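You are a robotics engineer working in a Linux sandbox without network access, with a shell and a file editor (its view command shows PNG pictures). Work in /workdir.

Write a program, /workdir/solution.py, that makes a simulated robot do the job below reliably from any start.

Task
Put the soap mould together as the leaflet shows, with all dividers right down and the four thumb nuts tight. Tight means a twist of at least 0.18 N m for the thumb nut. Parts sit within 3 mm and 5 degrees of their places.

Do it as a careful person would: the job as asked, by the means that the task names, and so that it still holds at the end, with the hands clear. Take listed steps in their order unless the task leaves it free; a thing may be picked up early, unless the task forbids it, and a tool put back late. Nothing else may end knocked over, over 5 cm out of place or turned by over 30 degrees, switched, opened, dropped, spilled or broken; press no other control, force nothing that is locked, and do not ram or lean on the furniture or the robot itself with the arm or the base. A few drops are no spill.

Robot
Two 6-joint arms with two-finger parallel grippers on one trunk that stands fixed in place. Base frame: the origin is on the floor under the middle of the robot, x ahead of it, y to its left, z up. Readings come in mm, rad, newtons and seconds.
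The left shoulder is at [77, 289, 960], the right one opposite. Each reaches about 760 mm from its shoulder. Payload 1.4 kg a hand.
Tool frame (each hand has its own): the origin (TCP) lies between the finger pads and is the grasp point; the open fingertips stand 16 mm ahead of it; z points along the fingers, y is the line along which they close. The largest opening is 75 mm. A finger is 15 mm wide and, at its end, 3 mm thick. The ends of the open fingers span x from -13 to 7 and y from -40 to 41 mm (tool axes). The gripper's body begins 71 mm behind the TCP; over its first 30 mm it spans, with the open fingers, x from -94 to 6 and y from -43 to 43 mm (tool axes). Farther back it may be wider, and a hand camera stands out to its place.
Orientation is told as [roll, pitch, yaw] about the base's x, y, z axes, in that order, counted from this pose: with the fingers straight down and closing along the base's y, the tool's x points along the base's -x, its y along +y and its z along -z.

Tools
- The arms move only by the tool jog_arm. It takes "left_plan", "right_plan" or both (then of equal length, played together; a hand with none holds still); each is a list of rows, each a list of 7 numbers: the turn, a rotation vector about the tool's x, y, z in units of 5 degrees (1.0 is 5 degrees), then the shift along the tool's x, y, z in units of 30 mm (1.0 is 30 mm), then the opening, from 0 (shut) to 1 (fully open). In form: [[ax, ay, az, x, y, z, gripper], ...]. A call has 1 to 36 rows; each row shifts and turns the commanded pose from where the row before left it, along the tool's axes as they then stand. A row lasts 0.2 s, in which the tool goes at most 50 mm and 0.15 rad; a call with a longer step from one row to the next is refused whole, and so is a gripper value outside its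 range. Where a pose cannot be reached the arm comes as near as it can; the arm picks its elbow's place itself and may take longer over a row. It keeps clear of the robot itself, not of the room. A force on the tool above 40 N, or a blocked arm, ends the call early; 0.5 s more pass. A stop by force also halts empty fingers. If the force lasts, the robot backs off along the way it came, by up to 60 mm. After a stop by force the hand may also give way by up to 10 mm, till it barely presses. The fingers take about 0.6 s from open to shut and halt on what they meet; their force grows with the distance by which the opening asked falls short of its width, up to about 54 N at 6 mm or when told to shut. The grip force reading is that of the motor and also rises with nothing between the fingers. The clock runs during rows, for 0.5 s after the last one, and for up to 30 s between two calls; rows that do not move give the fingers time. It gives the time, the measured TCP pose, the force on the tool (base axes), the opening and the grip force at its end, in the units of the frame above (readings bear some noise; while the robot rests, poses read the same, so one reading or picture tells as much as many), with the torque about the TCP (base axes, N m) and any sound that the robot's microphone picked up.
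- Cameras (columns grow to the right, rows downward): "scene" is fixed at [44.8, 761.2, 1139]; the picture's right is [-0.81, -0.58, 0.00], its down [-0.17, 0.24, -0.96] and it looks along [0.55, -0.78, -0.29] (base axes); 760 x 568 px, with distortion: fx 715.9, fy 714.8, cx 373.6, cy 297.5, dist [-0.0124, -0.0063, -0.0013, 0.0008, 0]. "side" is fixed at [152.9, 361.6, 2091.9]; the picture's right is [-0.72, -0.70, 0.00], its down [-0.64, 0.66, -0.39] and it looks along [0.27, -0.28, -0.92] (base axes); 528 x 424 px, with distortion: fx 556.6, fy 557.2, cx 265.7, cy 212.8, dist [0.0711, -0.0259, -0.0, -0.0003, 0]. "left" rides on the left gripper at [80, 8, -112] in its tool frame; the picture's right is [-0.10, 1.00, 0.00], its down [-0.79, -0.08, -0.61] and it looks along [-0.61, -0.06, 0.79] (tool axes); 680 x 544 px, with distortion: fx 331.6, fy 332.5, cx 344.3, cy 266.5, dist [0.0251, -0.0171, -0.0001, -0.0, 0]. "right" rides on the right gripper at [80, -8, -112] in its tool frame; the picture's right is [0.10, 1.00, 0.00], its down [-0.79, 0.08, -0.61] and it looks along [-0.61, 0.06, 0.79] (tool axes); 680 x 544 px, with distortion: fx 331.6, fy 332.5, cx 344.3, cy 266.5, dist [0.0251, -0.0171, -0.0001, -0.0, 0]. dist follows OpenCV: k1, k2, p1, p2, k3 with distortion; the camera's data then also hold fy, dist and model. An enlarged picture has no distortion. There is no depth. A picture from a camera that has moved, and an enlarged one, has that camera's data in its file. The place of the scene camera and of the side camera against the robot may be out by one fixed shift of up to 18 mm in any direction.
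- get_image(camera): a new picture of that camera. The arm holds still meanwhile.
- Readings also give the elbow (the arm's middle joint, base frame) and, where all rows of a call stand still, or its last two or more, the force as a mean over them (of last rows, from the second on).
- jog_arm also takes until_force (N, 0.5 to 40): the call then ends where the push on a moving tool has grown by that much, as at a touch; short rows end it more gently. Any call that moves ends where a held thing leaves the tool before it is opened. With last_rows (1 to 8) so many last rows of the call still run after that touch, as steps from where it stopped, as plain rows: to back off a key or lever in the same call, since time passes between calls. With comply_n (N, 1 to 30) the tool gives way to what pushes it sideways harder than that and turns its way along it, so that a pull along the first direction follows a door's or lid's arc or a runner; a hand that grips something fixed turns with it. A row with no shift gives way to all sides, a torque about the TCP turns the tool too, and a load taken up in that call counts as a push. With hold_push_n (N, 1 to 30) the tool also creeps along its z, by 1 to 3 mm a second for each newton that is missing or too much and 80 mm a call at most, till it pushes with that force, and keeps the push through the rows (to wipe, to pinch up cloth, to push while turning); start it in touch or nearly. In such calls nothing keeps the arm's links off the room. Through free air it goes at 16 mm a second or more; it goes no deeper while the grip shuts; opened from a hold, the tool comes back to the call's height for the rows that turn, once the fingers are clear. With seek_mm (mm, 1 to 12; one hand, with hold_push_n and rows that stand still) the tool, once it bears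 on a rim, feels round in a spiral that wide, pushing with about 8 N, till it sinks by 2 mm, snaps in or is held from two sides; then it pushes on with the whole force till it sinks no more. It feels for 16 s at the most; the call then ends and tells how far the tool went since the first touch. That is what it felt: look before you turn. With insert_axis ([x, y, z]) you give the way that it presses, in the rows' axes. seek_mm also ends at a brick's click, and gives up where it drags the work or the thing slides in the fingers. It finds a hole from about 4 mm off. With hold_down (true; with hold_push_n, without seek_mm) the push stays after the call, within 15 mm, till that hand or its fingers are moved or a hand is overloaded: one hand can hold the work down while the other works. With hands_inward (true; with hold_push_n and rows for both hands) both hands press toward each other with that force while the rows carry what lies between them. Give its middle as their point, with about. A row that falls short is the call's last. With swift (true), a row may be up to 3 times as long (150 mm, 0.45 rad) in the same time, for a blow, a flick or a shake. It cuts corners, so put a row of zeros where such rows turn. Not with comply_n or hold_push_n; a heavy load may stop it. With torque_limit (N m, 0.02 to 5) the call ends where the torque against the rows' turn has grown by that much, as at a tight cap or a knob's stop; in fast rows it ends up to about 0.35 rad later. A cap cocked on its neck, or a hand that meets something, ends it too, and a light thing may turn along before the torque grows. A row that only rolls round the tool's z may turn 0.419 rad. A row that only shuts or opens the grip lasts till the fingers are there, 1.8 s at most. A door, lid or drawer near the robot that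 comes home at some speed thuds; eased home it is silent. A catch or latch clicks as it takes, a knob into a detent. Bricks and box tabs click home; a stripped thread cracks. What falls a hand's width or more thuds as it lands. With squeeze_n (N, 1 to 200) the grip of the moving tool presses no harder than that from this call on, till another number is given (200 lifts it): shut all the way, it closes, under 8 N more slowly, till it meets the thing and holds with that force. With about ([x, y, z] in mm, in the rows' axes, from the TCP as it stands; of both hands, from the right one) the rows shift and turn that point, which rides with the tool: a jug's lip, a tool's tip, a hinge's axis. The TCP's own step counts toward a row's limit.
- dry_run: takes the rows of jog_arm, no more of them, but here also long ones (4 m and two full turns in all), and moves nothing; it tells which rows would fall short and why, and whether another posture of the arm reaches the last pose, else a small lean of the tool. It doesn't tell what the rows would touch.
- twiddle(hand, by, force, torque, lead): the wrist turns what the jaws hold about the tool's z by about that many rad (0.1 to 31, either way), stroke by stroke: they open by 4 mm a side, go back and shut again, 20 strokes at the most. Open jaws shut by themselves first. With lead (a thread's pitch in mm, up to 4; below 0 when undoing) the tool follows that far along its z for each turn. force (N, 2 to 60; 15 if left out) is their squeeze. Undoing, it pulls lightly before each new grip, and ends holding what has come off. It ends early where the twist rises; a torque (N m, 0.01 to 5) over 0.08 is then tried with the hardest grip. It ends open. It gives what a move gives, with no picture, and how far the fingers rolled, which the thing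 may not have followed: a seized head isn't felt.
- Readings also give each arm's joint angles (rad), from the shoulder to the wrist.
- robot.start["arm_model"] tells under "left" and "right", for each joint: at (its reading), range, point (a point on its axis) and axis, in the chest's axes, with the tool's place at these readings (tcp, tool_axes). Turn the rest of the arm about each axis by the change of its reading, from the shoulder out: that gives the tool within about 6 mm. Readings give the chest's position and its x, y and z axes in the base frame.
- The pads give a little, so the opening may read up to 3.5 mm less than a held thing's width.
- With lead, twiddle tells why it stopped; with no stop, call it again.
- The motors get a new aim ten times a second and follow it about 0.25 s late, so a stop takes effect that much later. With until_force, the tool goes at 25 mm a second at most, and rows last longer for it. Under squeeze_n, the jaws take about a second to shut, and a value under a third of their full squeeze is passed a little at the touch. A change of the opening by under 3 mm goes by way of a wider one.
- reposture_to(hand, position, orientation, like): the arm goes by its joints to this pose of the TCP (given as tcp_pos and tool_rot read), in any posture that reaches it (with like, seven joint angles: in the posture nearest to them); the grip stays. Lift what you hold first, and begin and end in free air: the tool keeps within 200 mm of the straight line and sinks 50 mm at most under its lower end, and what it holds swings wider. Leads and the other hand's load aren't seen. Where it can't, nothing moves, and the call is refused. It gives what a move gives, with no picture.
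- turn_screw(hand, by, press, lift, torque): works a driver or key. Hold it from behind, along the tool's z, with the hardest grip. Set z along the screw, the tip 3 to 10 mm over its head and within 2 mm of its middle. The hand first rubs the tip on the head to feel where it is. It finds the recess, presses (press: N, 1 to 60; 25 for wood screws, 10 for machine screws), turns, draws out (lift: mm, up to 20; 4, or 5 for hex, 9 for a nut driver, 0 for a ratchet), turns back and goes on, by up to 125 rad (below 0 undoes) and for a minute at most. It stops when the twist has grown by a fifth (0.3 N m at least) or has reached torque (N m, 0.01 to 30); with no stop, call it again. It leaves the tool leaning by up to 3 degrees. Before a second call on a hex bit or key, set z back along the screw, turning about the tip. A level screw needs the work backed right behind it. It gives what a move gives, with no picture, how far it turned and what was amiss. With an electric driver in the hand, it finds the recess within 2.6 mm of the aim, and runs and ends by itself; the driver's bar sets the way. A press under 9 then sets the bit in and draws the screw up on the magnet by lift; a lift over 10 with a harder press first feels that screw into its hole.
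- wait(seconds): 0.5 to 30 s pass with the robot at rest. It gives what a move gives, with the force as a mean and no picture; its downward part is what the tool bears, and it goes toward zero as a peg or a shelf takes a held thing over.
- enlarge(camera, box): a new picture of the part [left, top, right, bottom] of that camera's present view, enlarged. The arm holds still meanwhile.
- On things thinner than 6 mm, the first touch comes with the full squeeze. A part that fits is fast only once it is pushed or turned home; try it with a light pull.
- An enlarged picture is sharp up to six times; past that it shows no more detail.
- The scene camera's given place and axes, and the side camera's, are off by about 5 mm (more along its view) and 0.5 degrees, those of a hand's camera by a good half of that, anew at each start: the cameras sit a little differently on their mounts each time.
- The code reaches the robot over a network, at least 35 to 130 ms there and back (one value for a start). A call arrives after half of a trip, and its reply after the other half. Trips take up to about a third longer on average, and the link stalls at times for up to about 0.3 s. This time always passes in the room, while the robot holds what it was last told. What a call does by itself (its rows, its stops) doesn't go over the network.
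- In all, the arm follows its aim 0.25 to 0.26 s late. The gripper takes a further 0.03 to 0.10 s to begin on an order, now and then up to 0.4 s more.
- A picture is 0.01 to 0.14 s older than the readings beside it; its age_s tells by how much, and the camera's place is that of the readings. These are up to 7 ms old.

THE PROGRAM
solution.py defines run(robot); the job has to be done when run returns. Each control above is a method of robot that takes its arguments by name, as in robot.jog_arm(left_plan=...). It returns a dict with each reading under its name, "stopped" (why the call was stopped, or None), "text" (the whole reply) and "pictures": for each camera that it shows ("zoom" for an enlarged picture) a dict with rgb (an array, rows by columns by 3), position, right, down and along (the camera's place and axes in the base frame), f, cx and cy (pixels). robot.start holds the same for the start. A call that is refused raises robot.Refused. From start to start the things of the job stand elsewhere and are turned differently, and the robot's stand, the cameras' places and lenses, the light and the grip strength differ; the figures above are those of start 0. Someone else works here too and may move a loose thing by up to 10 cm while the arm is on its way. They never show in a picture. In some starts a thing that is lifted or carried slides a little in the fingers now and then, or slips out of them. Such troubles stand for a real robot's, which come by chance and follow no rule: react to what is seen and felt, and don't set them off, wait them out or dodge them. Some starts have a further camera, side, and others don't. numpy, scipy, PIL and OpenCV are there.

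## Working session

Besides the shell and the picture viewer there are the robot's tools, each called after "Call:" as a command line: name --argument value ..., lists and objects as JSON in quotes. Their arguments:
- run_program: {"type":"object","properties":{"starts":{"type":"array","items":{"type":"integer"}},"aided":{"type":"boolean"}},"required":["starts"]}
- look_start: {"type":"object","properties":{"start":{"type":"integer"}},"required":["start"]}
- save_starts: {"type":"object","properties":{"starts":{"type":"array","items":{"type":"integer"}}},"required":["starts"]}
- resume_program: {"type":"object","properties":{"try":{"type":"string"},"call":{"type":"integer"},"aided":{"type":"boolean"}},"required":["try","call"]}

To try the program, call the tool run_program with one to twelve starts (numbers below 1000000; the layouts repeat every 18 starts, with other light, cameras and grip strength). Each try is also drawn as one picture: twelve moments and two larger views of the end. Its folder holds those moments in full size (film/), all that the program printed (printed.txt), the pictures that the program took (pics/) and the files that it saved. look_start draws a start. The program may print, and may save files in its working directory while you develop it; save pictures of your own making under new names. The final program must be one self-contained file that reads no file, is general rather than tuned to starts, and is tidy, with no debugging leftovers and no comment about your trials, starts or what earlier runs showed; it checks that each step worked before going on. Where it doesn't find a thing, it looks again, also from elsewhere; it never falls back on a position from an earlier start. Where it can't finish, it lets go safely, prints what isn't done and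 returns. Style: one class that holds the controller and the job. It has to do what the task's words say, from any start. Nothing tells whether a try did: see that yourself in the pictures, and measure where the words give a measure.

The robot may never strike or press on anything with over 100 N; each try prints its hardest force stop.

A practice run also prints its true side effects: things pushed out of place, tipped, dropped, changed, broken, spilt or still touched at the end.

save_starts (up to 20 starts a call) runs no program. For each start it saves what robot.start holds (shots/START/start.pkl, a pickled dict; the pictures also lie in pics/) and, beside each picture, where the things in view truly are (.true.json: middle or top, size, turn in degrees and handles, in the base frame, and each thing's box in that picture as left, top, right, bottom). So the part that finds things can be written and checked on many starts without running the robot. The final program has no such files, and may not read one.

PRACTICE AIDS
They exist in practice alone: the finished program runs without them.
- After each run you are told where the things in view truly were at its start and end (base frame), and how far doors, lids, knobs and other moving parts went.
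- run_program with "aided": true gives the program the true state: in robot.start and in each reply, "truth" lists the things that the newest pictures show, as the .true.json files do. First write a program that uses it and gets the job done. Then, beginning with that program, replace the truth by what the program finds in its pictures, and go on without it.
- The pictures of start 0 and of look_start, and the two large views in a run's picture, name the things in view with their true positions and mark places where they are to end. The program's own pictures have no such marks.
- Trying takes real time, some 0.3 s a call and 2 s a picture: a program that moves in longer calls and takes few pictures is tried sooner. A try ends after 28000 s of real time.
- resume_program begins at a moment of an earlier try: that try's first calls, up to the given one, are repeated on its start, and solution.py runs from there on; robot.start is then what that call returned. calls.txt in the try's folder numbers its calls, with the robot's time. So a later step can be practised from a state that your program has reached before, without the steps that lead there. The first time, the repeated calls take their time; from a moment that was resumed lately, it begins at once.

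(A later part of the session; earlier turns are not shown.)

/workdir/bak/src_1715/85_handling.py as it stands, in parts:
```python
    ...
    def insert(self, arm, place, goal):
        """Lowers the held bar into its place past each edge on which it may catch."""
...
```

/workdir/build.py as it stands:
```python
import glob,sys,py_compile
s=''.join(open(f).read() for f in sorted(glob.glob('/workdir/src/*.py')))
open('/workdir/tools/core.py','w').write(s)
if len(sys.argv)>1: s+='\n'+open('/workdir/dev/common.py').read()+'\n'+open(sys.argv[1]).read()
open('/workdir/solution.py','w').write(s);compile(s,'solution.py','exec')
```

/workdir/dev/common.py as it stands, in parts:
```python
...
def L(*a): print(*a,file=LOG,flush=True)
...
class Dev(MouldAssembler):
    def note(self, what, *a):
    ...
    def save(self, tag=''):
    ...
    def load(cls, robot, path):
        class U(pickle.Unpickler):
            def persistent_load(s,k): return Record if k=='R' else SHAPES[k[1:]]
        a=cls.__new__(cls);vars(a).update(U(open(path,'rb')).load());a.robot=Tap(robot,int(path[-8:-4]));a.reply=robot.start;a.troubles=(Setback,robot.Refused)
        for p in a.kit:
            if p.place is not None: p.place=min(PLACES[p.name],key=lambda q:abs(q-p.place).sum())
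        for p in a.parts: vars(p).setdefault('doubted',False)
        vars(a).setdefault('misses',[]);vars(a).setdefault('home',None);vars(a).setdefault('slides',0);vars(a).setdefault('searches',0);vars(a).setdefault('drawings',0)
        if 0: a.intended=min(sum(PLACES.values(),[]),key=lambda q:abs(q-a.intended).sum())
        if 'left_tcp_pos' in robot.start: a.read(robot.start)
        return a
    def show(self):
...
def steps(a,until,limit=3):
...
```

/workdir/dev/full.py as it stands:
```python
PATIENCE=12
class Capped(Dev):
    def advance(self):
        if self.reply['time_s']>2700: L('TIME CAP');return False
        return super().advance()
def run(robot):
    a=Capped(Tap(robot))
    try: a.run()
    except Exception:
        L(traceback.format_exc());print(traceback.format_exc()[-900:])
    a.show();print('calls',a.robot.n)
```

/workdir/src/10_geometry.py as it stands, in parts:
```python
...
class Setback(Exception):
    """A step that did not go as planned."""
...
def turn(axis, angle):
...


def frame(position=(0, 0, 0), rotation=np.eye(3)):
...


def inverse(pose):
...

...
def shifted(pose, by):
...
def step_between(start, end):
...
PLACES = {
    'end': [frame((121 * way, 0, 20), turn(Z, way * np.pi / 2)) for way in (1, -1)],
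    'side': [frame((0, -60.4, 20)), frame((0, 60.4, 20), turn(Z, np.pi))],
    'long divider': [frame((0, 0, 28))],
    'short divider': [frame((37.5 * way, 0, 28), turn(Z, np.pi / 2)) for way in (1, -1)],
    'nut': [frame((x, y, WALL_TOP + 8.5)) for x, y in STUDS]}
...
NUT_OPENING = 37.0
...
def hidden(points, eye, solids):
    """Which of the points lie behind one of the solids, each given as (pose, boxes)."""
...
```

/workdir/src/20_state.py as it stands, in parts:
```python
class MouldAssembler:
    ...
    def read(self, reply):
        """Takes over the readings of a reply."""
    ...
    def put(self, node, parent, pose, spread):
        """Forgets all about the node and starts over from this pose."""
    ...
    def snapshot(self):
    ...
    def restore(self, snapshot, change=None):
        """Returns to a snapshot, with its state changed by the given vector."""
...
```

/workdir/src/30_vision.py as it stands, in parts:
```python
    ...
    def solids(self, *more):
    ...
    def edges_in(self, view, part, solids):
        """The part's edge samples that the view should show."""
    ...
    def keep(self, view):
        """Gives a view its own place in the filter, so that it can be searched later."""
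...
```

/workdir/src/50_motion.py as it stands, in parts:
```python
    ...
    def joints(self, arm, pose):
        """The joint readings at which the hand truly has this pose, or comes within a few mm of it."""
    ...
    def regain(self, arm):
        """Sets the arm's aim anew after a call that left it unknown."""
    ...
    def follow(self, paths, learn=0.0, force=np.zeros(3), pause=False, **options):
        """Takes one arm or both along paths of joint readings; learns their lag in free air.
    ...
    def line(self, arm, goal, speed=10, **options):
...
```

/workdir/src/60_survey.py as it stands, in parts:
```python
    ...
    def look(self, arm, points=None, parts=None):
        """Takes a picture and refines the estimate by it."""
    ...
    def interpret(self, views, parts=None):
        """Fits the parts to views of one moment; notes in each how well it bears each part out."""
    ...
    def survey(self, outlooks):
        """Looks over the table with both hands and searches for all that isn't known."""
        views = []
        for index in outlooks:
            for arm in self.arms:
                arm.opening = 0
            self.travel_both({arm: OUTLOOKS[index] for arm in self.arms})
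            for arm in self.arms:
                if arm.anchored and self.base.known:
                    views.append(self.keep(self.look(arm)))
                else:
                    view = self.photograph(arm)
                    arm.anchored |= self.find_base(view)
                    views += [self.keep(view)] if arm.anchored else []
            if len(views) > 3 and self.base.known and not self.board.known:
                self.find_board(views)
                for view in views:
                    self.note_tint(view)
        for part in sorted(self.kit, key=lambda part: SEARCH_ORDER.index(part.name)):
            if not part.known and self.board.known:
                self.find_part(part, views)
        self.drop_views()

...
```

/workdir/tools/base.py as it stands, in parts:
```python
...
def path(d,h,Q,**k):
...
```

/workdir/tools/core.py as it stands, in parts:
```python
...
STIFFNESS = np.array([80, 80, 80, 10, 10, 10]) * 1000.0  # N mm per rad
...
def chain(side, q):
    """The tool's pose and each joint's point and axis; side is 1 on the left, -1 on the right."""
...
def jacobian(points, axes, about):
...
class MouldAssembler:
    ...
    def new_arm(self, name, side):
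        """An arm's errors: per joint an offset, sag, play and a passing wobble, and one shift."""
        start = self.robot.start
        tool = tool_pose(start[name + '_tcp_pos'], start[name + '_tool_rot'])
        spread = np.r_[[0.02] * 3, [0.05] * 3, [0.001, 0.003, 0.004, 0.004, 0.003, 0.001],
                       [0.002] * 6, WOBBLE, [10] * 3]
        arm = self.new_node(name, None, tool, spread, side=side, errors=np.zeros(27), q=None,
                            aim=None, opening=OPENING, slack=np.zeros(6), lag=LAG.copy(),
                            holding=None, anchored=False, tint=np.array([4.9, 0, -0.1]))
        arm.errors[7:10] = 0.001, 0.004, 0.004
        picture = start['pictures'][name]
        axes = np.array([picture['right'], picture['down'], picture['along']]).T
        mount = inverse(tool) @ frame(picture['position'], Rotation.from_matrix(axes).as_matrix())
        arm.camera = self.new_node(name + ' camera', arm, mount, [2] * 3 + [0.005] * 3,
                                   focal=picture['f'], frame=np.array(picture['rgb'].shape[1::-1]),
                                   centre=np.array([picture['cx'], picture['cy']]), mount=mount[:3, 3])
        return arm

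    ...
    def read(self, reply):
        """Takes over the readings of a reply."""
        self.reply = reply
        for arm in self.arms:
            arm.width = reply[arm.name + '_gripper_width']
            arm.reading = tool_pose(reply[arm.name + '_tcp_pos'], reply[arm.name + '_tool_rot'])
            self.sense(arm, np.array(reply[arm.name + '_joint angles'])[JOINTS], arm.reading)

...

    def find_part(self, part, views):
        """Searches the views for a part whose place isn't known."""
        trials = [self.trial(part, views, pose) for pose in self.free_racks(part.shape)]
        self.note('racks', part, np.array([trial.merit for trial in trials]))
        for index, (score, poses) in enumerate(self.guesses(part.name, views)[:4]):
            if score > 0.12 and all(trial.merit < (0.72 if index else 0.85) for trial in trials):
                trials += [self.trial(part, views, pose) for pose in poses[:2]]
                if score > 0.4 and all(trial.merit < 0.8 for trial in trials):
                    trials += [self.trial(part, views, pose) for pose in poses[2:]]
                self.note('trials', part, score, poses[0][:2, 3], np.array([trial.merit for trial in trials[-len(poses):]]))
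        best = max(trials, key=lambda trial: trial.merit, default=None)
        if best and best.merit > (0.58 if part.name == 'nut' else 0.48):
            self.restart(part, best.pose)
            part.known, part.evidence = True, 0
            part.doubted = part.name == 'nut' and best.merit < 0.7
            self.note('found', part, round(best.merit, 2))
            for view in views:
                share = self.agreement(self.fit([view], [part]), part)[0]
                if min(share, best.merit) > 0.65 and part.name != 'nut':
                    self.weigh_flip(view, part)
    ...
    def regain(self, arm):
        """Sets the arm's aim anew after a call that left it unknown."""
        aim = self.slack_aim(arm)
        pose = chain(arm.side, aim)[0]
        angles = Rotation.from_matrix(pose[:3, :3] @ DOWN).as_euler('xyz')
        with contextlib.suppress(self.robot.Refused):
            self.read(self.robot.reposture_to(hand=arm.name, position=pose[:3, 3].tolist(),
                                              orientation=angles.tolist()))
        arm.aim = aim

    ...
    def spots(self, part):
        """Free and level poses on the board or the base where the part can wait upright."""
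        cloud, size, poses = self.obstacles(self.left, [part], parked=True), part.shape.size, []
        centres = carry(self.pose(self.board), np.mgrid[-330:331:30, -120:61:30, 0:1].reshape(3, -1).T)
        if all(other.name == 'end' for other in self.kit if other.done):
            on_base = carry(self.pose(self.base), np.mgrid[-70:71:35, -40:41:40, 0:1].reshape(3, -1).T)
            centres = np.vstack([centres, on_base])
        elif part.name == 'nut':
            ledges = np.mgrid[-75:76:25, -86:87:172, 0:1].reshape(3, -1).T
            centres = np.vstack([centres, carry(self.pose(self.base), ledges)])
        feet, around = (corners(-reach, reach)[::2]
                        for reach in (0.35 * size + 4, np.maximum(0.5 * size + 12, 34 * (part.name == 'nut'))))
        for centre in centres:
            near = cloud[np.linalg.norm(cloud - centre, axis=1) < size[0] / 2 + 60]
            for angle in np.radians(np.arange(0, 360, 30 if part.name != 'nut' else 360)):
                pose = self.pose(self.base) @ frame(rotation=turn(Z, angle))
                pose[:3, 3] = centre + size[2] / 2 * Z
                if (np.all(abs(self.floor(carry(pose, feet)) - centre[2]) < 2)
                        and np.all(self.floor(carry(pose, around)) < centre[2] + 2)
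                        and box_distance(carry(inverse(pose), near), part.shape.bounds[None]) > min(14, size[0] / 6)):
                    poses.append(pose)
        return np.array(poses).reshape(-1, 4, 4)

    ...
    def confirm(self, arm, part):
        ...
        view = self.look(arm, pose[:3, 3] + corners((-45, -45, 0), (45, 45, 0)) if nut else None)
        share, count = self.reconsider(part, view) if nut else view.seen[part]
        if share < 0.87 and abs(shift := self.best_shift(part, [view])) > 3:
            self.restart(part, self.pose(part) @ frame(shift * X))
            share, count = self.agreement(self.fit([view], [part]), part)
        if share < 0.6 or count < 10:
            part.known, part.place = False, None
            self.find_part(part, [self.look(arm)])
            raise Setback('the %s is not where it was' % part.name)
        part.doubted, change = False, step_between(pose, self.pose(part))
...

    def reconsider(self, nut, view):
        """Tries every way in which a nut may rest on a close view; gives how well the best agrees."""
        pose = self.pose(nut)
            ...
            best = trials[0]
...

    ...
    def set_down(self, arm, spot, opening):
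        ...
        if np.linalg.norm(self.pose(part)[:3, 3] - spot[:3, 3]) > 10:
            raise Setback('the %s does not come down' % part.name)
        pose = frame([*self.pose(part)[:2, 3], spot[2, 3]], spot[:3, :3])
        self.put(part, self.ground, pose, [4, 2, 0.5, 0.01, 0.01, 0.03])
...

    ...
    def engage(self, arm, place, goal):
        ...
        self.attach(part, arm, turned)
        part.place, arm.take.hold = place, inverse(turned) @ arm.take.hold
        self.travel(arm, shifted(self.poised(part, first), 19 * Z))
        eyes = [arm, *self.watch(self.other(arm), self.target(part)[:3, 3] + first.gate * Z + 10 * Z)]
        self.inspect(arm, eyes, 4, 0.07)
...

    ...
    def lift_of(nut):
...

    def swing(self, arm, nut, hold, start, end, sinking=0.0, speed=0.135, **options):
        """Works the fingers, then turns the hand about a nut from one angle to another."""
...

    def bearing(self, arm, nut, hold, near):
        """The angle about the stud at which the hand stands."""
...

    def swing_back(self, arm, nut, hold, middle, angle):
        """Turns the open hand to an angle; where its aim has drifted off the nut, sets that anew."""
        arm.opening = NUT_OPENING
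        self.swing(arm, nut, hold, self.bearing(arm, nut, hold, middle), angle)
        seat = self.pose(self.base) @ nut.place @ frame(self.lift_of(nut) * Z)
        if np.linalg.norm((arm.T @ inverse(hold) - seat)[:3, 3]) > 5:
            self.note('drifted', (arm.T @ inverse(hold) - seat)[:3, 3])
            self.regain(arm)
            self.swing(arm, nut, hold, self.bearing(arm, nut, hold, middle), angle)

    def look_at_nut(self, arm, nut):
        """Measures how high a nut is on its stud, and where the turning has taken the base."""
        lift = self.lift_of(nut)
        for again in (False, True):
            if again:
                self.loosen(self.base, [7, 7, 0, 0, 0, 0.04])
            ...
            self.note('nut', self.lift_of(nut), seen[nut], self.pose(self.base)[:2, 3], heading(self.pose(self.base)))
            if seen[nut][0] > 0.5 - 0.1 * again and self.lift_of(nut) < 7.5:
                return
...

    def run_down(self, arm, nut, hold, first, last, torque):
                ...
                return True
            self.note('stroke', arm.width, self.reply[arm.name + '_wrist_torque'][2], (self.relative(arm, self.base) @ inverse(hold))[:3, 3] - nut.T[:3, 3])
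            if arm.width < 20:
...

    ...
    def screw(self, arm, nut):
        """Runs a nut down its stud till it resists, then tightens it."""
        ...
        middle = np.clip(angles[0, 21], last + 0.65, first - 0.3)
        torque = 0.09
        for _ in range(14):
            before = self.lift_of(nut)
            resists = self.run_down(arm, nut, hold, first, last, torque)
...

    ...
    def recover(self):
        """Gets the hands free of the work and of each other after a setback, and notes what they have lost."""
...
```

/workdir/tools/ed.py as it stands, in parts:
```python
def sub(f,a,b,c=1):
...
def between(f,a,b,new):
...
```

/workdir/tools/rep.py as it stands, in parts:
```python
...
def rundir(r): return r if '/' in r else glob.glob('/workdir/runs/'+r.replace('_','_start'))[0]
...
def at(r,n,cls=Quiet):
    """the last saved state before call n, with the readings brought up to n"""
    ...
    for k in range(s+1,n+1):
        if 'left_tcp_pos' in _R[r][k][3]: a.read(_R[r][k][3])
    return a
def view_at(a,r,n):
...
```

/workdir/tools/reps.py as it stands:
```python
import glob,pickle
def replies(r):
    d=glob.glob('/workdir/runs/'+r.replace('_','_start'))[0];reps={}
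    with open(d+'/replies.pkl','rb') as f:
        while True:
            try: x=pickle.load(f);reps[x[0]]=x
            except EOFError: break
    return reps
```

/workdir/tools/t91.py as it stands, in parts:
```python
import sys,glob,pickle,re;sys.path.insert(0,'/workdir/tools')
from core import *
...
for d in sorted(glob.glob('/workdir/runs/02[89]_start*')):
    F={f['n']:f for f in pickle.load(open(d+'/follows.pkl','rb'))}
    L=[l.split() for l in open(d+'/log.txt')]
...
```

```bash
cd /workdir && cat > tools/t92.py <<'EOF'
import sys,glob,pickle,re;sys.path.insert(0,'/workdir/tools')
from core import *
from reps import replies
np.set_printoptions(suppress=True,linewidth=200,precision=2)
r,h,a,b=sys.argv[1],sys.argv[2],int(sys.argv[3]),int(sys.argv[4])
side=1 if h=='left' else -1
d=glob.glob('/workdir/runs/'+r.replace('_','_start'))[0]
F={f['n']:f for f in pickle.load(open(d+'/follows.pkl','rb')) if f['side']==side}
R=replies(r)
for k in range(a,b):
    x=R[k][3]
    if h+'_tcp_pos' not in x or R[k][1] not in('jog_arm','reposture_to'): continue
    q=np.delete(np.array(x[h+'_joint angles']),2)
    pose,points,axes=chain(side,q)
    J=jacobian(points,axes,pose[:3,3])
    tau=J.T@np.r_[x[h+'_force'],1000*np.array(x[h+'_wrist_torque'])]
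    imp=-tau/STIFFNESS*1000
    s='%d %s el %.2f implied %s'%(k,R[k][1][:3],q[2],imp.round().astype(int))
    if k in F:
        mine=(F[k]['aim']-F[k]['q'])*1000
        s+=' mine %s diff %s rows %d'%(mine.round().astype(int),(imp-mine).round().astype(int),len(R[k][2].get(h+'_plan',[])))
    print(s)
EOF
python3 tools/t92.py 029_87 right 396 440; python3 tools/t92.py 028_77 right 436 470
```

```text
396 jog el 1.85 implied [ 1  2  2  6 -5  0]
397 jog el 1.85 implied [-3 -2 -4 -8 14 -4]
398 jog el 1.68 implied [   4  -12  -36 -209   -8   15] mine [  5  21 -16 -20  11  10] diff [  -1  -33  -20 -189  -19    5] rows 19
400 jog el 1.70 implied [  9  18  12  12 -18   3] mine [  6  22  15 -18  12  -1] diff [  2  -4  -3  30 -30   4] rows 9
401 jog el 1.68 implied [   0  -12  -37 -209    3    2] mine [  1  22 -11 -24   0  -2] diff [  -1  -34  -26 -185    3    4] rows 9
402 jog el 1.68 implied [ 1  5  9 44  3  0]
403 jog el 1.65 implied [  1 -27 -21 -43  -5  -3] mine [  2 -26 -27  17   1  -2] diff [  0  -1   6 -60  -5  -1] rows 7
404 jog el 0.68 implied [   4  -33  -51 -372  -14   -6] mine [ 10  12   7   1  -7 -11] diff [  -5  -45  -58 -373   -7    5] rows 18
405 jog el 0.68 implied [   0  -25  -44 -337   -5   -4]
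408 jog el 0.66 implied [  6  23  47 389 -21   6] mine [  8 -52  33 -30 -11   8] diff [ -2  75  14 419 -11  -2] rows 10
411 jog el 0.70 implied [  5  24  41 312 -16   6] mine [  5 -48  41 -35  -1  11] diff [  0  72   1 347 -15  -4] rows 12
412 jog el 0.72 implied [  1  19  33 243  -2   1]
415 jog el 0.64 implied [  -3  -30  -46 -343    9   10] mine [ -4  -3  34 -10   2   7] diff [   1  -26  -80 -333    7    4] rows 7
416 jog el 0.75 implied [ -5  29  48 353  12 -12] mine [ -6 -42  28 -29  -1  -9] diff [  0  70  20 382  13  -4] rows 14
417 jog el 0.76 implied [ -3  35  55 385   0 -10]
420 jog el 0.76 implied [ -4  28  47 331   3  -9]
421 jog el 0.79 implied [  3 -15 -14 -68  -8   6]
422 jog el 0.72 implied [ -16  -26  -48 -369   22  -73] mine [ -5  44 -29  74 -20 -15] diff [ -11  -69  -19 -444   42  -58] rows 15
423 rep el 0.70 implied [ 17  25  49 385 -35  73]
424 jog el 0.73 implied [ -5 -32 -22 -59 -12 -11] mine [ -3 -25 -21  27 -19 -11] diff [ -2  -7   0 -86   7   0] rows 3
425 jog el 0.70 implied [  22   13  -18 -253  -69   59] mine [  6  70  -6  74 -18  17] diff [  16  -57  -11 -327  -51   42] rows 23
426 jog el 0.54 implied [  17  -20  -35 -298  -33   50] mine [ 3 13 -6  5 -3 -8] diff [  14  -34  -29 -303  -30   57] rows 9
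427 jog el 1.34 implied [ -5  18   7 -13  10 -10] mine [ -8  23  12 -20 -14 -13] diff [ 3 -4 -5  7 23  3] rows 24
429 jog el 1.45 implied [-8 20 12 20 19 -2] mine [ -8  28  15 -19  -1  11] diff [  0  -8  -2  38  20 -13] rows 8
430 jog el 0.71 implied [   2  -39  -55 -372  -15  -52] mine [ -5  26 -27  46 -20 -16] diff [   7  -65  -28 -418    5  -36] rows 11
431 rep el 0.70 implied [  4   6  18 163 -13  28]
432 jog el 0.69 implied [ -2 -21 -10   4  -1  -1] mine [  2 -39 -15  14 -14  -3] diff [ -4  19   4 -10  13   2] rows 3
433 jog el 0.68 implied [   2    9  -17 -234   -4   45] mine [11 42 11  5 -1 22] diff [  -9  -33  -28 -239   -3   24] rows 17
434 jog el 0.65 implied [ -3  -4  14 182   7 -30] mine [  3 -41   1   7  -2  -5] diff [ -7  38  14 174   9 -26] rows 8
435 jog el 0.71 implied [   9   -2  -12 -114  -29    1] mine [  5  19  -2 -15  -9 -15] diff [  4 -21  -9 -99 -21  16] rows 12
439 jog el 0.58 implied [   5  -29  -45 -354  -17    7] mine [  3  33 -40  23   1   2] diff [   2  -62   -5 -378  -18    5] rows 7
438 jog el 1.17 implied [  7  39  29  63 -14   5]
439 jog el 1.17 implied [-4  3  8 50 12 -1]
440 jog el 0.88 implied [  -7  -27  -46 -312   25  -62] mine [ -8  24 -15  10   8 -22] diff [   1  -51  -31 -322   17  -40] rows 16
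441 jog el 0.87 implied [   4   -1  -20 -185  -18   42] mine [ 5 25  2  3 -8 14] diff [   0  -26  -22 -189  -10   27] rows 29
442 jog el 0.86 implied [  -6  -25  -46 -325   23  -65] mine [ -8  16   9  -4   6 -23] diff [   1  -40  -55 -321   17  -42] rows 29
443 jog el 0.86 implied [   8   11   -7 -125  -34   32] mine [  6  24  10  -2 -10  15] diff [   2  -13  -17 -123  -24   17] rows 29
444 jog el 0.86 implied [  -9  -27  -48 -334   29  -61] mine [ -8  19   7  -4   6 -23] diff [  -1  -45  -54 -330   23  -38] rows 29
445 jog el 0.85 implied [  11  -18  -42 -316  -34   66] mine [  5  11  21 -18 -15  13] diff [   5  -29  -62 -298  -19   53] rows 29
446 jog el 0.85 implied [  -6  -21  -40 -283   24  -55] mine [ -8  16  15  -7   7 -25] diff [   2  -37  -55 -276   18  -30] rows 29
447 jog el 0.85 implied [   9  -12  -31 -240  -33   50] mine [  4   8  27 -23 -15  17] diff [   5  -20  -58 -217  -17   33] rows 29
448 jog el 0.84 implied [  -4  -23  -44 -321   16  -65] mine [ -6  10  32 -20   7 -20] diff [   2  -32  -76 -301    9  -44] rows 29
449 jog el 0.84 implied [   8   -2  -16 -146  -22   34] mine [  5   9  33 -26  -3  16] diff [   3  -12  -48 -120  -19   18] rows 29
450 jog el 1.11 implied [  -4  -21  -34 -200    5  -17] mine [ -7   0  15 -10 -16 -21] diff [   2  -21  -49 -190   20    3] rows 18
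452 jog el 0.82 implied [  -9  -30  -49 -338   26  -66] mine [ -6   2  52 -32   8 -18] diff [  -3  -31 -101 -306   19  -48] rows 13
453 jog el 0.82 implied [   6  -24  -48 -354  -27   69] mine [  9   5  52 -42 -12  24] diff [  -3  -29  -99 -312  -15   44] rows 28
454 jog el 0.73 implied [  3 -19 -10   2 -10  -5] mine [  2 -66  71 -42  -2  -6] diff [  2  48 -81  44  -7   1] rows 8
455 jog el 1.02 implied [ -1   5  24 195  -5  -4] mine [  5 -50  59 -51 -14 -15] diff [ -6  55 -34 247  10  11] rows 20
457 jog el 1.10 implied [  9  15   9   1 -30   0] mine [  8  12  63 -52 -12 -11] diff [  1   3 -54  53 -17  11] rows 10
458 jog el 0.82 implied [  -9  -23  -44 -325   32  -65] mine [ -5   4  47 -30   8 -18] diff [  -4  -27  -91 -295   24  -47] rows 15
459 jog el 0.81 implied [  12  -10  -30 -251  -45   50] mine [ 12   8  65 -43 -24  21] diff [   0  -18  -95 -208  -21   30] rows 29
460 jog el 0.70 implied [  2 -13  -1  67  -5 -17] mine [  2 -74  84 -49  -5  -5] diff [  0  61 -85 116   0 -13] rows 8
461 jog el 1.01 implied [  9  17  43 301 -33  -2] mine [  7 -53  63 -47 -10 -12] diff [  2  70 -20 348 -23  11] rows 20
463 jog el 1.10 implied [  8  17   8  -9 -24  -3] mine [  9   9  70 -57  -4 -10] diff [ -1   8 -62  49 -21   7] rows 10
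464 jog el 0.83 implied [ -12  -28  -48 -333   38  -62] mine [ -3  10  38 -27   9 -18] diff [  -9  -38  -86 -306   29  -44] rows 15
465 jog el 0.82 implied [   0  -11  -31 -254   -9   50] mine [ 11  10  55 -40 -11  26] diff [ -11  -21  -86 -213    3   25] rows 29
466 jog el 0.72 implied [  9 -13  -4  36 -24 -14] mine [  3 -68  76 -46  -3  -7] diff [  6  55 -79  82 -21  -7] rows 8
467 jog el 1.01 implied [  5  15  41 300 -18  -5] mine [  7 -54  70 -53 -11  -9] diff [ -2  69 -28 353  -7   4] rows 20
469 jog el 1.11 implied [  5  12   5 -14 -10   2] mine [  6  15  57 -49  -3   1] diff [  0  -3 -52  35  -8   1] rows 10
```

```bash
cd /workdir && cat src/20_state.py | sed -n 1,110p; cat tools/ed.py; grep -n "PATIENCE" src/*; python3 tools/sumlog.py 029_85 | tail -62 | head -40
```

```text
class MouldAssembler:
    """The controller and the job."""

    def __init__(self, robot):
        self.robot = robot
        self.troubles = Setback, robot.Refused, ValueError, IndexError  # the last two: a fit or a plan that fails
        self.cov = np.zeros((0, 0))
        self.nodes, self.parts = [], []
        self.left, self.right = self.arms = [self.new_arm('left', 1), self.new_arm('right', -1)]
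        self.read(robot.start)
        for arm in self.arms:
            arm.aim = arm.q
        self.ground = self.new_node('table', None, frame(PIVOT), [40, 40, 0.3, 5e-4, 5e-4, 0.1])
        self.board, self.base = self.new_part('board'), self.new_part('base')
        self.searches = self.drawings = self.slides = 0
        self.home = None
        self.misses = []
        self.kit = [self.new_part(kind) for kind, places in PLACES.items() for _ in places]

    # ------------------------------------------------------------------------ the estimate

    def new_node(self, name, parent, pose, spread, **more):
        """Adds something to the filter whose pose is kept relative to its parent."""
        at = slice(len(self.cov), len(self.cov) + len(spread))
        self.cov = block_diag(self.cov, np.diag(np.square(spread)))
        self.nodes.append(Record(at=at, name=name, parent=parent, T=pose, **more))
        return self.nodes[-1]

    def new_arm(self, name, side):
        """An arm's errors: per joint an offset, sag, play and a passing wobble, and one shift."""
        start = self.robot.start
        tool = tool_pose(start[name + '_tcp_pos'], start[name + '_tool_rot'])
        spread = np.r_[[0.02] * 3, [0.05] * 3, [0.001, 0.003, 0.004, 0.004, 0.003, 0.001],
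                       [0.002] * 6, WOBBLE, [10] * 3]
        arm = self.new_node(name, None, tool, spread, side=side, errors=np.zeros(27), q=None,
                            aim=None, opening=OPENING, slack=np.zeros(6), lag=LAG.copy(),
                            holding=None, anchored=False, tint=np.array([4.9, 0, -0.1]))
        arm.errors[7:10] = 0.001, 0.004, 0.004
        picture = start['pictures'][name]
        axes = np.array([picture['right'], picture['down'], picture['along']]).T
        mount = inverse(tool) @ frame(picture['position'], Rotation.from_matrix(axes).as_matrix())
        arm.camera = self.new_node(name + ' camera', arm, mount, [2] * 3 + [0.005] * 3,
                                   focal=picture['f'], frame=np.array(picture['rgb'].shape[1::-1]),
                                   centre=np.array([picture['cx'], picture['cy']]), mount=mount[:3, 3])
        return arm

    def new_part(self, kind):
        self.parts.append(self.new_node(kind, self.ground, frame(), np.ones(6), shape=SHAPES[kind],
                                        known=False, doubted=False, place=None, done=False, evidence=0))
        return self.parts[-1]

    def read(self, reply):
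        """Takes over the readings of a reply."""
        self.reply = reply
        for arm in self.arms:
            arm.width = reply[arm.name + '_gripper_width']
            arm.reading = tool_pose(reply[arm.name + '_tcp_pos'], reply[arm.name + '_tool_rot'])
            self.sense(arm, np.array(reply[arm.name + '_joint angles'])[JOINTS], arm.reading)

    def sense(self, arm, q, tool):
        """Sets an arm's joint readings from rough ones and the finer reading of its tool."""
        pose, points, axes = chain(arm.side, q)
        weights = np.r_[[7.0] * 3, [1000.0] * 3]
        rows = weights[:, None] * jacobian(points, axes, pose[:3, 3])
        miss = weights * (step_between(pose, tool).reshape(2, 3) @ pose[:3, :3].T).ravel()
        q = q + np.linalg.solve(rows.T @ rows + np.eye(6) / 0.0015 ** 2, rows.T @ miss)
        if arm.q is not None:
            arm.slack = np.clip(arm.slack + (q - arm.q) / 0.003, -1, 1)
            self.age_wobble(arm, np.linalg.norm(q - arm.q))
        arm.q = q
        self.refresh(arm)

    def age_wobble(self, arm, travel):
        keep = np.exp(-travel / 0.5)
        at = np.arange(18, 24) + arm.at.start
        arm.errors[18:24] *= keep
        self.cov[at] *= keep
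        self.cov[:, at] *= keep
        self.cov[at, at] += (1 - keep ** 2) * WOBBLE ** 2

    def bend(self, arm, q, slack):
        """The matrix that turns an arm's errors into what its joints truly are off by."""
        torques = gravity_torques(*chain(arm.side, q))
        return np.hstack([np.eye(6), np.diag(torques), np.diag(slack), np.eye(6), np.zeros((6, 3))])

    def refresh(self, arm):
        bend = self.bend(arm, arm.q, arm.slack)
        arm.true_q = arm.q + bend @ arm.errors
        pose, points, axes = chain(arm.side, arm.true_q)
        shift = arm.errors[24:]
        arm.T, arm.links = shifted(pose, shift), points + shift
        arm.twist = jacobian(arm.links, axes, PIVOT) @ bend
        arm.twist[:3, 24:] = np.eye(3)

    def pose(self, node):
        return np.eye(4) if node is None else self.pose(node.parent) @ node.T

    def twist(self, node):
        """How the node's pose changes with the filter's state."""
        if node is None:
            return np.zeros((6, len(self.cov)))
        result = self.twist(node.parent)
        if node.at is not None:
            result[:, node.at] += node.twist if node in self.arms else twist_of_step(self.pose(node))
        return result

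    def attach(self, node, parent, turned=np.eye(4)):
        """Lets the node ride with another parent from now on, perhaps with other axes."""
        pose = self.pose(node) @ turned
        change = np.eye(len(self.cov))
def sub(f,a,b,c=1):
    import glob
    f=glob.glob('/workdir/src/'+f+'*')[0];s=open(f).read();assert s.count(a)>=1,(f,a[:60]);open(f,'w').write(s.replace(a,b) if c==0 else s.replace(a,b,c))
def between(f,a,b,new):
    import glob
    f=glob.glob('/workdir/src/'+f+'*')[0];s=open(f).read();i=s.index(a);j=s.index(b,i) if b else len(s);open(f,'w').write(s[:i]+new+s[j:])
src/10_geometry.py:394:PATIENCE = 25  # how many setbacks it takes to give up
src/90_job.py:142:        while setbacks < PATIENCE:
133 273.0 found side 0.9
   133 t=273 (+16) caught 0 looks 8   
133 273.0 plan side left True 2.0 0.0 [ 0. -0. -7.] 0.62
   149 t=312 (+39) caught 0 looks 1   
192 368.6 SETBACK the side does not sit right
   193 t=372 (+60) caught 0 looks 11   [[-3.3, 0.1, -1.8], [-3.3, -0.5, 3.4]]
193 372.2 plan side left True 0.9 0.0 [0. 0. 7.] -0.62
   209 t=402 (+30) caught 0 looks 1   
   247 t=458 (+56) caught 0 looks 7   [[-1.7, -0.5, -0.4], [-1.7, -0.8, 0.2]]
247 457.9 plan side left False 2.7 0.0 [56. -4. 0.] 0.0
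257 490.5 SETBACK the side has slipped
   260 t=490 (+33) caught 0 looks 1   
272 510.0 found side 0.91
   272 t=510 (+20) caught 0 looks 8   
272 510.0 plan side left False 2.8 0.0 [56. -7. 0.] 0.0
   279 t=536 (+26) caught 0 looks 1   
279 536.2 SETBACK there is no free way for the left arm
   281 t=541 (+5) caught 0 looks 0   
   293 t=576 (+36) caught 0 looks 2   
   328 t=633 (+57) caught 0 looks 7   [[1.2, -0.5, 1.2], [1.2, -0.4, -0.1]]
328 633.3 plan long divider left True 0.6 0.0 [ 0. 0. 15.] 0.41
   340 t=662 (+28) caught 0 looks 1   
   383 t=722 (+60) caught 0 looks 9   [[2.0, 0.4, 0.7], [2.0, 0.4, -0.9]]
383 721.8 plan short divider right True 0.8 0.0 [-26. 0. 15.] 0.20
   390 t=740 (+18) caught 0 looks 1   
   415 t=783 (+43) caught 0 looks 7   [[-0.5, 0.6, 0.5], [-0.5, -0.2, 0.2]]
415 782.9 plan short divider left True 0.8 0.0 [-26. 0. 15.] 0.20
   428 t=808 (+26) caught 0 looks 1   
   445 t=842 (+34) caught 0 looks 7   [[-0.3, 0.4, 0.1], [-0.3, 0.5, 0.6]]
445 842.1 plan nut right False 3.5 0.0 [-0.62 0. 4.8 ] 0.26
   456 t=880 (+38) caught 0 looks 2   
   461 t=892 (+11) caught 0 looks 1   
461 891.6 plan nut left True 1.5 0.0 [-1.98 0. 5.93] 0.52
465 905.8 SETBACK the nut is not where it was
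   466 t=910 (+18) caught 0 looks 2   
478 927.4 found nut 0.92
   478 t=927 (+18) caught 0 looks 8   
478 927.4 plan nut right False 3.5 0.0 [-0.62 0. 4.8 ] 0.26
   485 t=956 (+29) caught 0 looks 1   
   490 t=967 (+10) caught 0 looks 1   
```

```bash
cd /workdir && cat > /tmp/e1.py <<'EOF'
import sys;sys.path.insert(0,'/workdir/tools')
from ed import *
sub('20',"        self.misses = []\n","        self.misses, self.snags, self.begun = [], [], []  # holds that failed, spots that may be taken, places tried\n")
# hidden nut, snags
sub('85',"""        if share < 0.6 or count < 10:
            part.known, part.place = False, None
            self.find_part(part, [self.look(arm)])
""","""        if (share < 0.6 or count < 10) and not (nut and self.hidden(part, view)):
            part.known, part.place = False, None
            self.snags.append(pose[:3, 3])
            self.find_part(part, [self.look(arm)])
""")
sub('85',"""    def reconsider(self, nut, view):
""","""    def hidden(self, nut, view):
        \"\"\"Whether a nut that isn't in doubt stands where the mould keeps most of it from view.\"\"\"
        edges = self.edges_in(view, nut, self.solids())
        return not nut.doubted and (edges is None or len(edges.spots) < 16)

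    def reconsider(self, nut, view):
""")
sub('85',"""> 10:
            raise Setback('the %s does not come down' % part.name)""","""> 10:
            self.snags.append(spot[:3, 3])
            raise Setback('the %s does not come down' % part.name)""")
sub('80',"""        for centre in centres:
            near = cloud[np.linalg.norm(cloud - centre, axis=1) < size[0] / 2 + 60]
""","""        for snag in self.snags[-4:]:
            centres = centres[np.linalg.norm((centres - snag)[:, :2], axis=1) > 40]
        for centre in centres:
            near = cloud[np.linalg.norm(cloud - centre, axis=1) < size[0] / 2 + 60]
""")
# parts left in place
sub('86',"""        part.place, arm.take.hold = place, inverse(turned) @ arm.take.hold
""","""        part.place, arm.take.hold = place, inverse(turned) @ arm.take.hold
        self.begun.append(place)
""")
sub('40',"""    def find_part(self, part, views):
        \"\"\"Searches the views for a part whose place isn't known.\"\"\"
""","""    def find_in_place(self, part, views):
        \"\"\"Tells whether a lost part has stayed in a place that one of its kind was taken to.\"\"\"
        for place in PLACES[part.name]:
            if any(each is place for each in self.begun) and not any(each.place is place for each in self.kit):
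                seat = self.pose(self.base) @ place
                trial = self.trial(part, views, shifted(seat, 4 * (part.name == 'nut') * Z))
                off = step_between(seat, trial.pose)[:3]
                self.note('in place', part, round(trial.merit, 2), off)
                if trial.merit > 0.65 and np.all(abs(off) < (5, 5, 11)):
                    self.put(part, self.base, shifted(seat, np.clip(off[2], 0, 6) * Z), [1, 1, 2, 0.02, 0.02, 0.001])
                    part.known, part.doubted, part.place = True, False, place
                    return True
        return False

    def find_part(self, part, views):
        \"\"\"Searches the views for a part whose place isn't known.\"\"\"
""")
sub('60',"""            if not part.known and self.board.known:
                self.find_part(part, views)""","""            if not part.known and self.board.known and not self.find_in_place(part, views):
                self.find_part(part, views)""")
# nuts
between('87',"    def swing(self, arm, nut, hold","    def bearing(","""    def around(self, nut, hold, angle, sunk=0.0):
        \"\"\"The hand's pose around a nut on its stud.\"\"\"
        return self.pose(self.base) @ nut.place @ frame((self.lift_of(nut) - sunk) * Z, turn(Z, angle)) @ hold

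    def swing(self, arm, nut, hold, start, end, sinking=0.0, speed=0.135, **options):
        \"\"\"Works the fingers, then turns the hand about a nut from one angle to another.\"\"\"
        shares = np.linspace(0, 1, int(abs(end - start) / speed) + 2)[1:]
        poses = [self.around(nut, hold, start + share * (end - start), share * sinking) for share in shares]
        self.follow({arm: [self.joints(arm, pose) for pose in poses]}, pause=True, **options)

""")
between('87',"    def swing_back(","    def look_at_nut(","""    def swing_back(self, arm, nut, hold, middle, angle):
        \"\"\"Turns the open hand to an angle; where it ends off the nut, centres it, at need with a fresh aim.\"\"\"
        arm.opening, goal = NUT_OPENING, self.around(nut, hold, angle)
        self.swing(arm, nut, hold, self.bearing(arm, nut, hold, middle), angle)
        for again in (False, True):
            if np.linalg.norm(step_between(arm.T, goal)[:3]) < 5:
                break
            self.note('drifted', again, (arm.T - goal)[:3, 3])
            if again:
                self.line(arm, shifted(goal, 14 * Z), 4)
                self.regain(arm)
                self.line(arm, shifted(goal, 12 * Z), 2)
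            self.line(arm, goal, 2, learn=0.6)

""")
sub('87',"self.lift_of(nut) < 7.5:","self.lift_of(nut) < 10:")
sub('87',"""        torque = 0.09
""","""        torque = 0.09
        self.line(arm, self.around(nut, hold, np.clip(self.bearing(arm, nut, hold, middle), last, first)), 8)
""")
EOF
python3 /tmp/e1.py && sed -i "s/vars(a).setdefault('misses',\[\]);/vars(a).setdefault('misses',[]);vars(a).setdefault('snags',[]);a.begun=[min(sum(PLACES.values(),[]),key=lambda q:abs(q-b).sum()) for b in vars(a).get('begun',[])];/" dev/common.py && python3 build.py dev/full.py && grep -n "def edges_in" -A45 src/30_vision.py; grep -n "def agreement" -A10 src/30_vision.py; awk '$1>=461 && $1<=466' runs/029_start85/log.txt | cut -c1-220
```

```text
66:    def edges_in(self, view, part, solids):
67-        """The part's edge samples that the view should show."""
68-        shape, pose, camera = part.shape, self.pose(part), self.pose(view.node)
69-        points, outward, outline, crease = contour(shape, carry(inverse(pose), camera[:3, 3]))
70-        index = np.flatnonzero(outline | crease)
71-        index = index[self.in_sight(view, carry(pose, points[index]), solids)[0]]
72-        if len(index) < 4:
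73-            return None
74-        to_camera = inverse(camera) @ pose
75-        spots, ahead, outside, further = (pixels(view, carry(to_camera, points[index] + 0.1 * offset))
76-                                          for offset in (0, shape.along[index], outward[index], X))
77-        tangents = unit(ahead - spots)
78-        normals = tangents[:, ::-1] * [1, -1]
79-        crosswise = abs(((ahead - spots)[:, ::-1] * [1, -1] * unit(further - spots)).sum(1)) / 0.1  # px a mm
80-        normals *= np.where(((outside - spots) * normals).sum(1) < 0, -1, 1)[:, None]
81-        bold = (outline | shape.mark)[index]
82-        underside = np.minimum(shape.first @ pose[2, :3], shape.second @ pose[2, :3])[index] < -0.7
83-        return Record(view=view, part=part, index=index, points=points[index], spots=spots, tangents=tangents,
84-                      normals=normals, colours=shape.colours[index], bold=bold,
85-                      trust=np.where(bold & ~underside, 1, 0.3),
86-                      detail=shape.detail[index] * np.clip(2.5 * crosswise - 0.5, 0, 1))
87-
88-    def misfit(self, edges, lines):
89-        """How far (px) the samples lie from the given lines, and its slope against a twist."""
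90-        camera = self.pose(edges.view.node)
91-        world = carry(self.pose(edges.part), edges.points)
92-        local = carry(inverse(camera), world)
93-        slope = np.c_[edges.normals, -(edges.normals * local[:, :2]).sum(1) / local[:, 2]]
94-        slope = slope * (edges.view.focal / local[:, 2:]) @ camera[:3, :3].T
95-        miss = lines - (pixels(edges.view, local) * edges.normals).sum(1)
96-        return miss, np.c_[slope, np.cross(world - PIVOT, slope)]
97-
98-    def doubt(self, edges):
99-        """How far (px) the filter expects the samples to be off."""
100-        rows = self.misfit(edges, 0)[1] @ (self.twist(edges.part) - self.twist(edges.view.node))
101-        return np.sqrt(np.percentile((rows @ self.cov * rows).sum(1), 75))
102-
103-    @staticmethod
104-    def trace(edges, width):
105-        """Looks across each sample for the picture's likeliest edge within about width px."""
106-        span = int(2.3 * width) + 4
107-        across = np.arange(-span, span + 1)[None, :, None] * edges.normals[:, None]
108-        profile = sum(sample(edges.view.smooth, (edges.spots + way * edges.tangents)[:, None] + across)
109-                      for way in (-1.5, 0, 1.5)) / 3
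110-        slope = (profile[:, 2:] - profile[:, :-2]) / 2
111-        steepness = np.sqrt(slope.mean(2) ** 2 + 6 * slope.var(2))
175:    def agreement(self, found, part):
176-        """The share of the part's edges that the pictures confirm, and their number of samples."""
177-        found = [edges for edges in found if edges.part is part]
178-        count = sum(edges.trust.sum() for edges in found)
179-        return float(sum(edges.trust @ self.marks(edges) for edges in found) / max(count, 1)), int(count)
180-
181-    def weigh_flip(self, view, part):
182-        """Turns a part over if the pictures so far speak for its other side."""
183-        pose = part.T
184-        for side, sign in ((pose @ part.shape.flip, -1), (pose, 1)):
185-            part.T = side
461 891.6 look right ba 0.88/17
461 891.6 reconsider [0.75 0.71 0.62 0.27 0.44 0.48 0.48 0.45 0.32 0.3  0.34 0.33 0.19 0.41 0.51 0.3  0.26 0.39 0.47] [  0   1 179  41  47  44  43  49  43  43  40  95  87  89  88  88  90  91  91]
461 saved step
461 891.6 plan nut left True 1.5 0.0 [-1.98  0.    5.93] 0.5235987755982988
462 898.9   go r 25 [ -7   1   1 -12  -3 -14] [-326 -338   42  237 -140 -837] [ 2.5 -2.3 -0.5]
463 905.8   go l 30 [-5  0  7 -5  3  4] [ 543  487 -254 -365  -27   86] [ 1.6  2.8 -2. ]
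464 905.8 look left ba 0.90/17 SHAKEN table left
464 905.8 reconsider [0 0 0 0 0 0 0 0 0 0 0 0 0 0 0 0 0 0 0] [  0   0 179  42  42  43  43  43  43  43  43  91  90  90  90  88  91  89  90]
465 905.8 look left ba 0.87/28
465 905.8 racks nut []
465 905.8 trials nut 0.26043242 [ 820.  -267.5] [0.21 0.15]
465 905.8 trials nut 0.17771518 [ 450. -275.] [0.21 0.15 0.21 0.21]
465 905.8 SETBACK the nut is not where it was
466 909.5   go l 9 [ 5  0 11 -4  2  2] [  0 -19 -65  83   0   0] [-3.4 -0.4 -3.4]
466 saved setback
```

```bash
cd /workdir && cat > /tmp/e2.py <<'EOF'
import sys;sys.path.insert(0,'/workdir/tools')
from ed import *
sub('85',"""        if (share < 0.6 or count < 10) and not (nut and self.hidden(part, view)):
""","""        if share < 0.6 or count < 10:
""")
sub('85',"""        share, count = self.reconsider(part, view) if nut else view.seen[part]
""","""        if nut and not part.doubted and view.seen[part][1] < 12:
            return True  # it is hidden behind the mould, so the fingers will have to tell
        share, count = self.reconsider(part, view) if nut else view.seen[part]
""")
between('85',"    def hidden(self, nut, view):","    def reconsider(","")
EOF
python3 /tmp/e2.py && python3 build.py dev/full.py && cat > tools/t93.py <<'EOF'
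import sys;sys.path.insert(0,'/workdir/tools')
from rep import *
for r in sys.argv[1:]:
    out=[]
    for l in open(rundir(r)+'/log.txt'):
        w=l.split()
        if len(w)>3 and w[2]=='reconsider':
            n=int(w[0]);a=at(r,n);v=view_at(a,r,n)
            nuts=[p for p in a.kit if p.name=='nut' and p.known and not p.done and p.parent is a.ground]
            if not nuts: continue
            arm=v.arm;nut=min(nuts,key=lambda p:np.linalg.norm(a.pose(p)[:3,3]-arm.T[:3,3]))
            if np.linalg.norm(a.pose(nut)[:3,3]-arm.T[:3,3])>90: continue
            a.interpret([v]);out.append('%d:%.2f/%d'%(n,*v.seen[nut]))
    print(r,*out,flush=True)
EOF
cd tools && time python3 t93.py 029_85 029_86 029_87 029_90
```

```text
029_85 448:0.91/32 450:0.88/33 464:0.00/0 481:0.86/32 493:0.00/0 514:0.00/0 519:0.86/32
029_86 234:0.86/33 305:0.94/34 386:0.85/31 451:0.95/27 465:0.92/32
029_87 242:0.84/32 254:0.94/31 327:0.89/34 399:0.83/32 455:0.89/44 481:0.81/32 644:0.91/31 814:0.93/34 816:0.93/34
029_90 281:0.92/33 293:0.85/34 406:0.80/33 479:0.89/34 575:0.79/32
real	0m7.262s
user	0m12.208s
sys	0m0.175s
```

```bash
cd /workdir && cat > tools/t94.py <<'EOF'
import sys;sys.path.insert(0,'/workdir/tools')
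from rep import *
class N(Quiet):
    def note(self,w,*a):
        if w=='in place': print('   ',w,*[getattr(x,'name',x) for x in a])
def test(r,first,last):
    R=replies(r);a=at(r,first-1,N);views=[]
    for k in range(first,last+1):
        if 'left_tcp_pos' in R[k][3]: a.read(R[k][3])
        if R[k][1]=='enlarge':
            v=view_at(a,r,k);a.interpret([v]);views.append(a.keep(v))
    print(r,first,len(views),[(p.name,p.known,p.done) for p in a.kit if not p.done])
    for kind,places in PLACES.items():
        ps=[p for p in a.kit if p.name==kind and not p.done and p.place is None]
        for place in places:
            if ps and not any(p.place is place for p in a.kit):
                p=ps[0];k=p.known;p.known=False;a.begun=[place];s=a.snapshot();par=p.parent
                print('  ',kind,place[:3,3],a.find_in_place(p,views));a.restore(s);p.known=k;p.place=None;p.parent=par
for x in sys.argv[1:]:
    r,f,l=x.split(':');test(r,int(f),int(l))
EOF
cd tools && time python3 t94.py 029_87:440:451 029_87:467:478 029_85:467:478 029_85:261:272
```

```text
029_87 440 8 [('nut', True, False), ('nut', True, False)]
    in place nut 0.07 [0.6  1.32 4.35]
   nut [121.  -82.   48.5] False
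029_87 467 8 [('nut', False, False), ('nut', True, False)]
    in place nut 0.95 [-0.05  0.95  6.03]
   nut [121.   82.   48.5] True
    in place nut 0.07 [0.56 1.42 4.47]
   nut [121.  -82.   48.5] False
029_85 467 8 [('nut', True, False), ('nut', True, False), ('nut', True, False), ('nut', True, False)]
    in place nut 0.05 [-0.76  0.14  3.82]
   nut [121.   82.   48.5] False
    in place nut 0.11 [0.8  0.84 3.57]
   nut [-121.    82.    48.5] False
    in place nut 0.08 [-0.7  -0.17  4.15]
   nut [-121.   -82.    48.5] False
    in place nut 0.16 [ 2.16 -0.64  3.84]
   nut [121.  -82.   48.5] False
029_85 261 8 [('side', True, False), ('long divider', True, False), ('short divider', True, False), ('short divider', True, False), ('nut', True, False), ('nut', True, False), ('nut', True, False), ('nut', True, False)]
    in place side 0.04 [ 0.77 -3.71 -1.92]
   side [  0.  -60.4  20. ] False
    in place long divider 0.16 [-2.74  1.56 -0.14]
   long divider [ 0.  0. 28.] False
    in place short divider 0.02 [-0.06  0.44  0.2 ]
   short divider [37.5  0.  28. ] False
    in place short divider 0.02 [-1.01  0.63  0.26]
   short divider [-37.5   0.   28. ] False
    in place nut 0.05 [-0.87  0.17  3.91]
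   nut [121.   82.   48.5] False
    in place nut 0.13 [0.76 1.07 3.7 ]
   nut [-121.    82.    48.5] False
    in place nut 0.06 [-0.64 -0.13  4.49]
   nut [-121.   -82.    48.5] False
    in place nut 0.09 [-0.67  0.03  4.69]
   nut [121.  -82.   48.5] False
real	0m28.631s
user	0m53.835s
sys	0m0.307s
```

```bash
cd /workdir && cat > dev/r87.py <<'EOF'
def run(robot):
    a=Dev.load(robot,'/workdir/runs/029_start87/state0421.pkl')
    a.troubles=(Setback,robot.Refused)
    nut=next(p for p in a.kit if p.name=='nut' and p.place is not None and not p.done)
    a.begun=[nut.place]
    try:
        try: a.screw(a.right,nut)
        except Setback as e: L('SETBACK',e);print(e);a.recover()
        a.save('step')
        if nut.done:   # pretend it was lost, to try the search in place
            nut.known=nut.done=False;nut.place=None
        steps(a,lambda a:nut.done or a.reply['time_s']>1900,4)
    except Exception:
        L(traceback.format_exc());print(traceback.format_exc()[-900:])
    a.show();print('calls',a.robot.n)
EOF
python3 build.py dev/r87.py && python3 tools/names.py; sed -n 419,423p runs/029_start87/calls.txt | cut -c1-120
```

```text
undefined {'traceback'}
self.? {'note', 'save', 'show'} unused methods set()
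unused top set()
attr? {'note', 'enlarge', 'start', 'format_exc', 'default_rng', 'equations', 'reposture_to', 'wait', 'show', 'Refused', 'query', 'stop', 'standard_t', 'jog_arm'}
419 1230.0 s enlarge
420 1235.6 s jog_arm
421 1236.6 s jog_arm
422 1240.9 s jog_arm
423 1241.7 s reposture_to
```

Call:
resume_program --try "029_start87" --call 421

```text
start 87: the program ran to its end; ended at 1622 s after 107 calls; force stops 0; side effects: none; picture: runs/030_start87/film.png
truly, at the start (base frame, mm): mould base middle [574.0, 87.0, 779.0], turned -90.0 degrees; mould end middle [629.0, -308.0, 766.0], turned 93.0 degrees; mould side middle [708.0, 438.0, 760.0], turned -88.0 degrees; short divider middle [444.0, 327.0, 774.0], turned -90.0 degrees; mould end middle [476.0, -361.0, 765.0], turned -89.0 degrees; mould side middle [584.0, 382.0, 766.0], turned -90.0 degrees; short divider middle [444.0, -153.0, 774.0], turned -90.0 degrees; long divider middle [524.0, 382.0, 774.0], turned -90.0 degrees; thumb nut middle [514.0, -118.0, 755.0], turned -90.0 degrees; thumb nut middle [533.0, -176.0, 755.0], turned -109.0 degrees; thumb nut middle [514.0, -238.0, 755.0], turned -90.0 degrees; thumb nut middle [521.0, -362.0, 752.0], turned -5.0 degrees; mould kit board middle [544.0, 87.0, 752.0], turned -90.0 degrees
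truly, at the end (base frame, mm): mould base middle [453.0, 64.0, 779.0], turned -90.0 degrees; mould end middle [453.0, -57.0, 782.0], turned 180.0 degrees; mould side middle [394.0, 64.0, 782.0], turned 90.0 degrees; short divider middle [455.0, 100.0, 790.0], turned 0.0 degrees; mould end middle [455.0, 186.0, 782.0], turned 0.0 degrees; mould side middle [515.0, 63.0, 782.0], turned -90.0 degrees; short divider middle [454.0, 26.0, 790.0], turned 179.0 degrees; long divider middle [454.0, 63.0, 790.0], turned -90.0 degrees; thumb nut middle [536.0, 185.0, 811.0], turned -150.0 degrees; thumb nut middle [372.0, 186.0, 811.0], turned -77.0 degrees; thumb nut middle [535.0, -57.0, 811.0], turned -97.0 degrees; thumb nut middle [521.0, -362.0, 752.0], turned -5.0 degrees; mould kit board middle [527.0, 88.0, 752.0], turned -88.0 degrees; soap mould leaflet middle [813.0, 95.0, 873.0], turned -89.0 degrees
calls 528
calls 528
```

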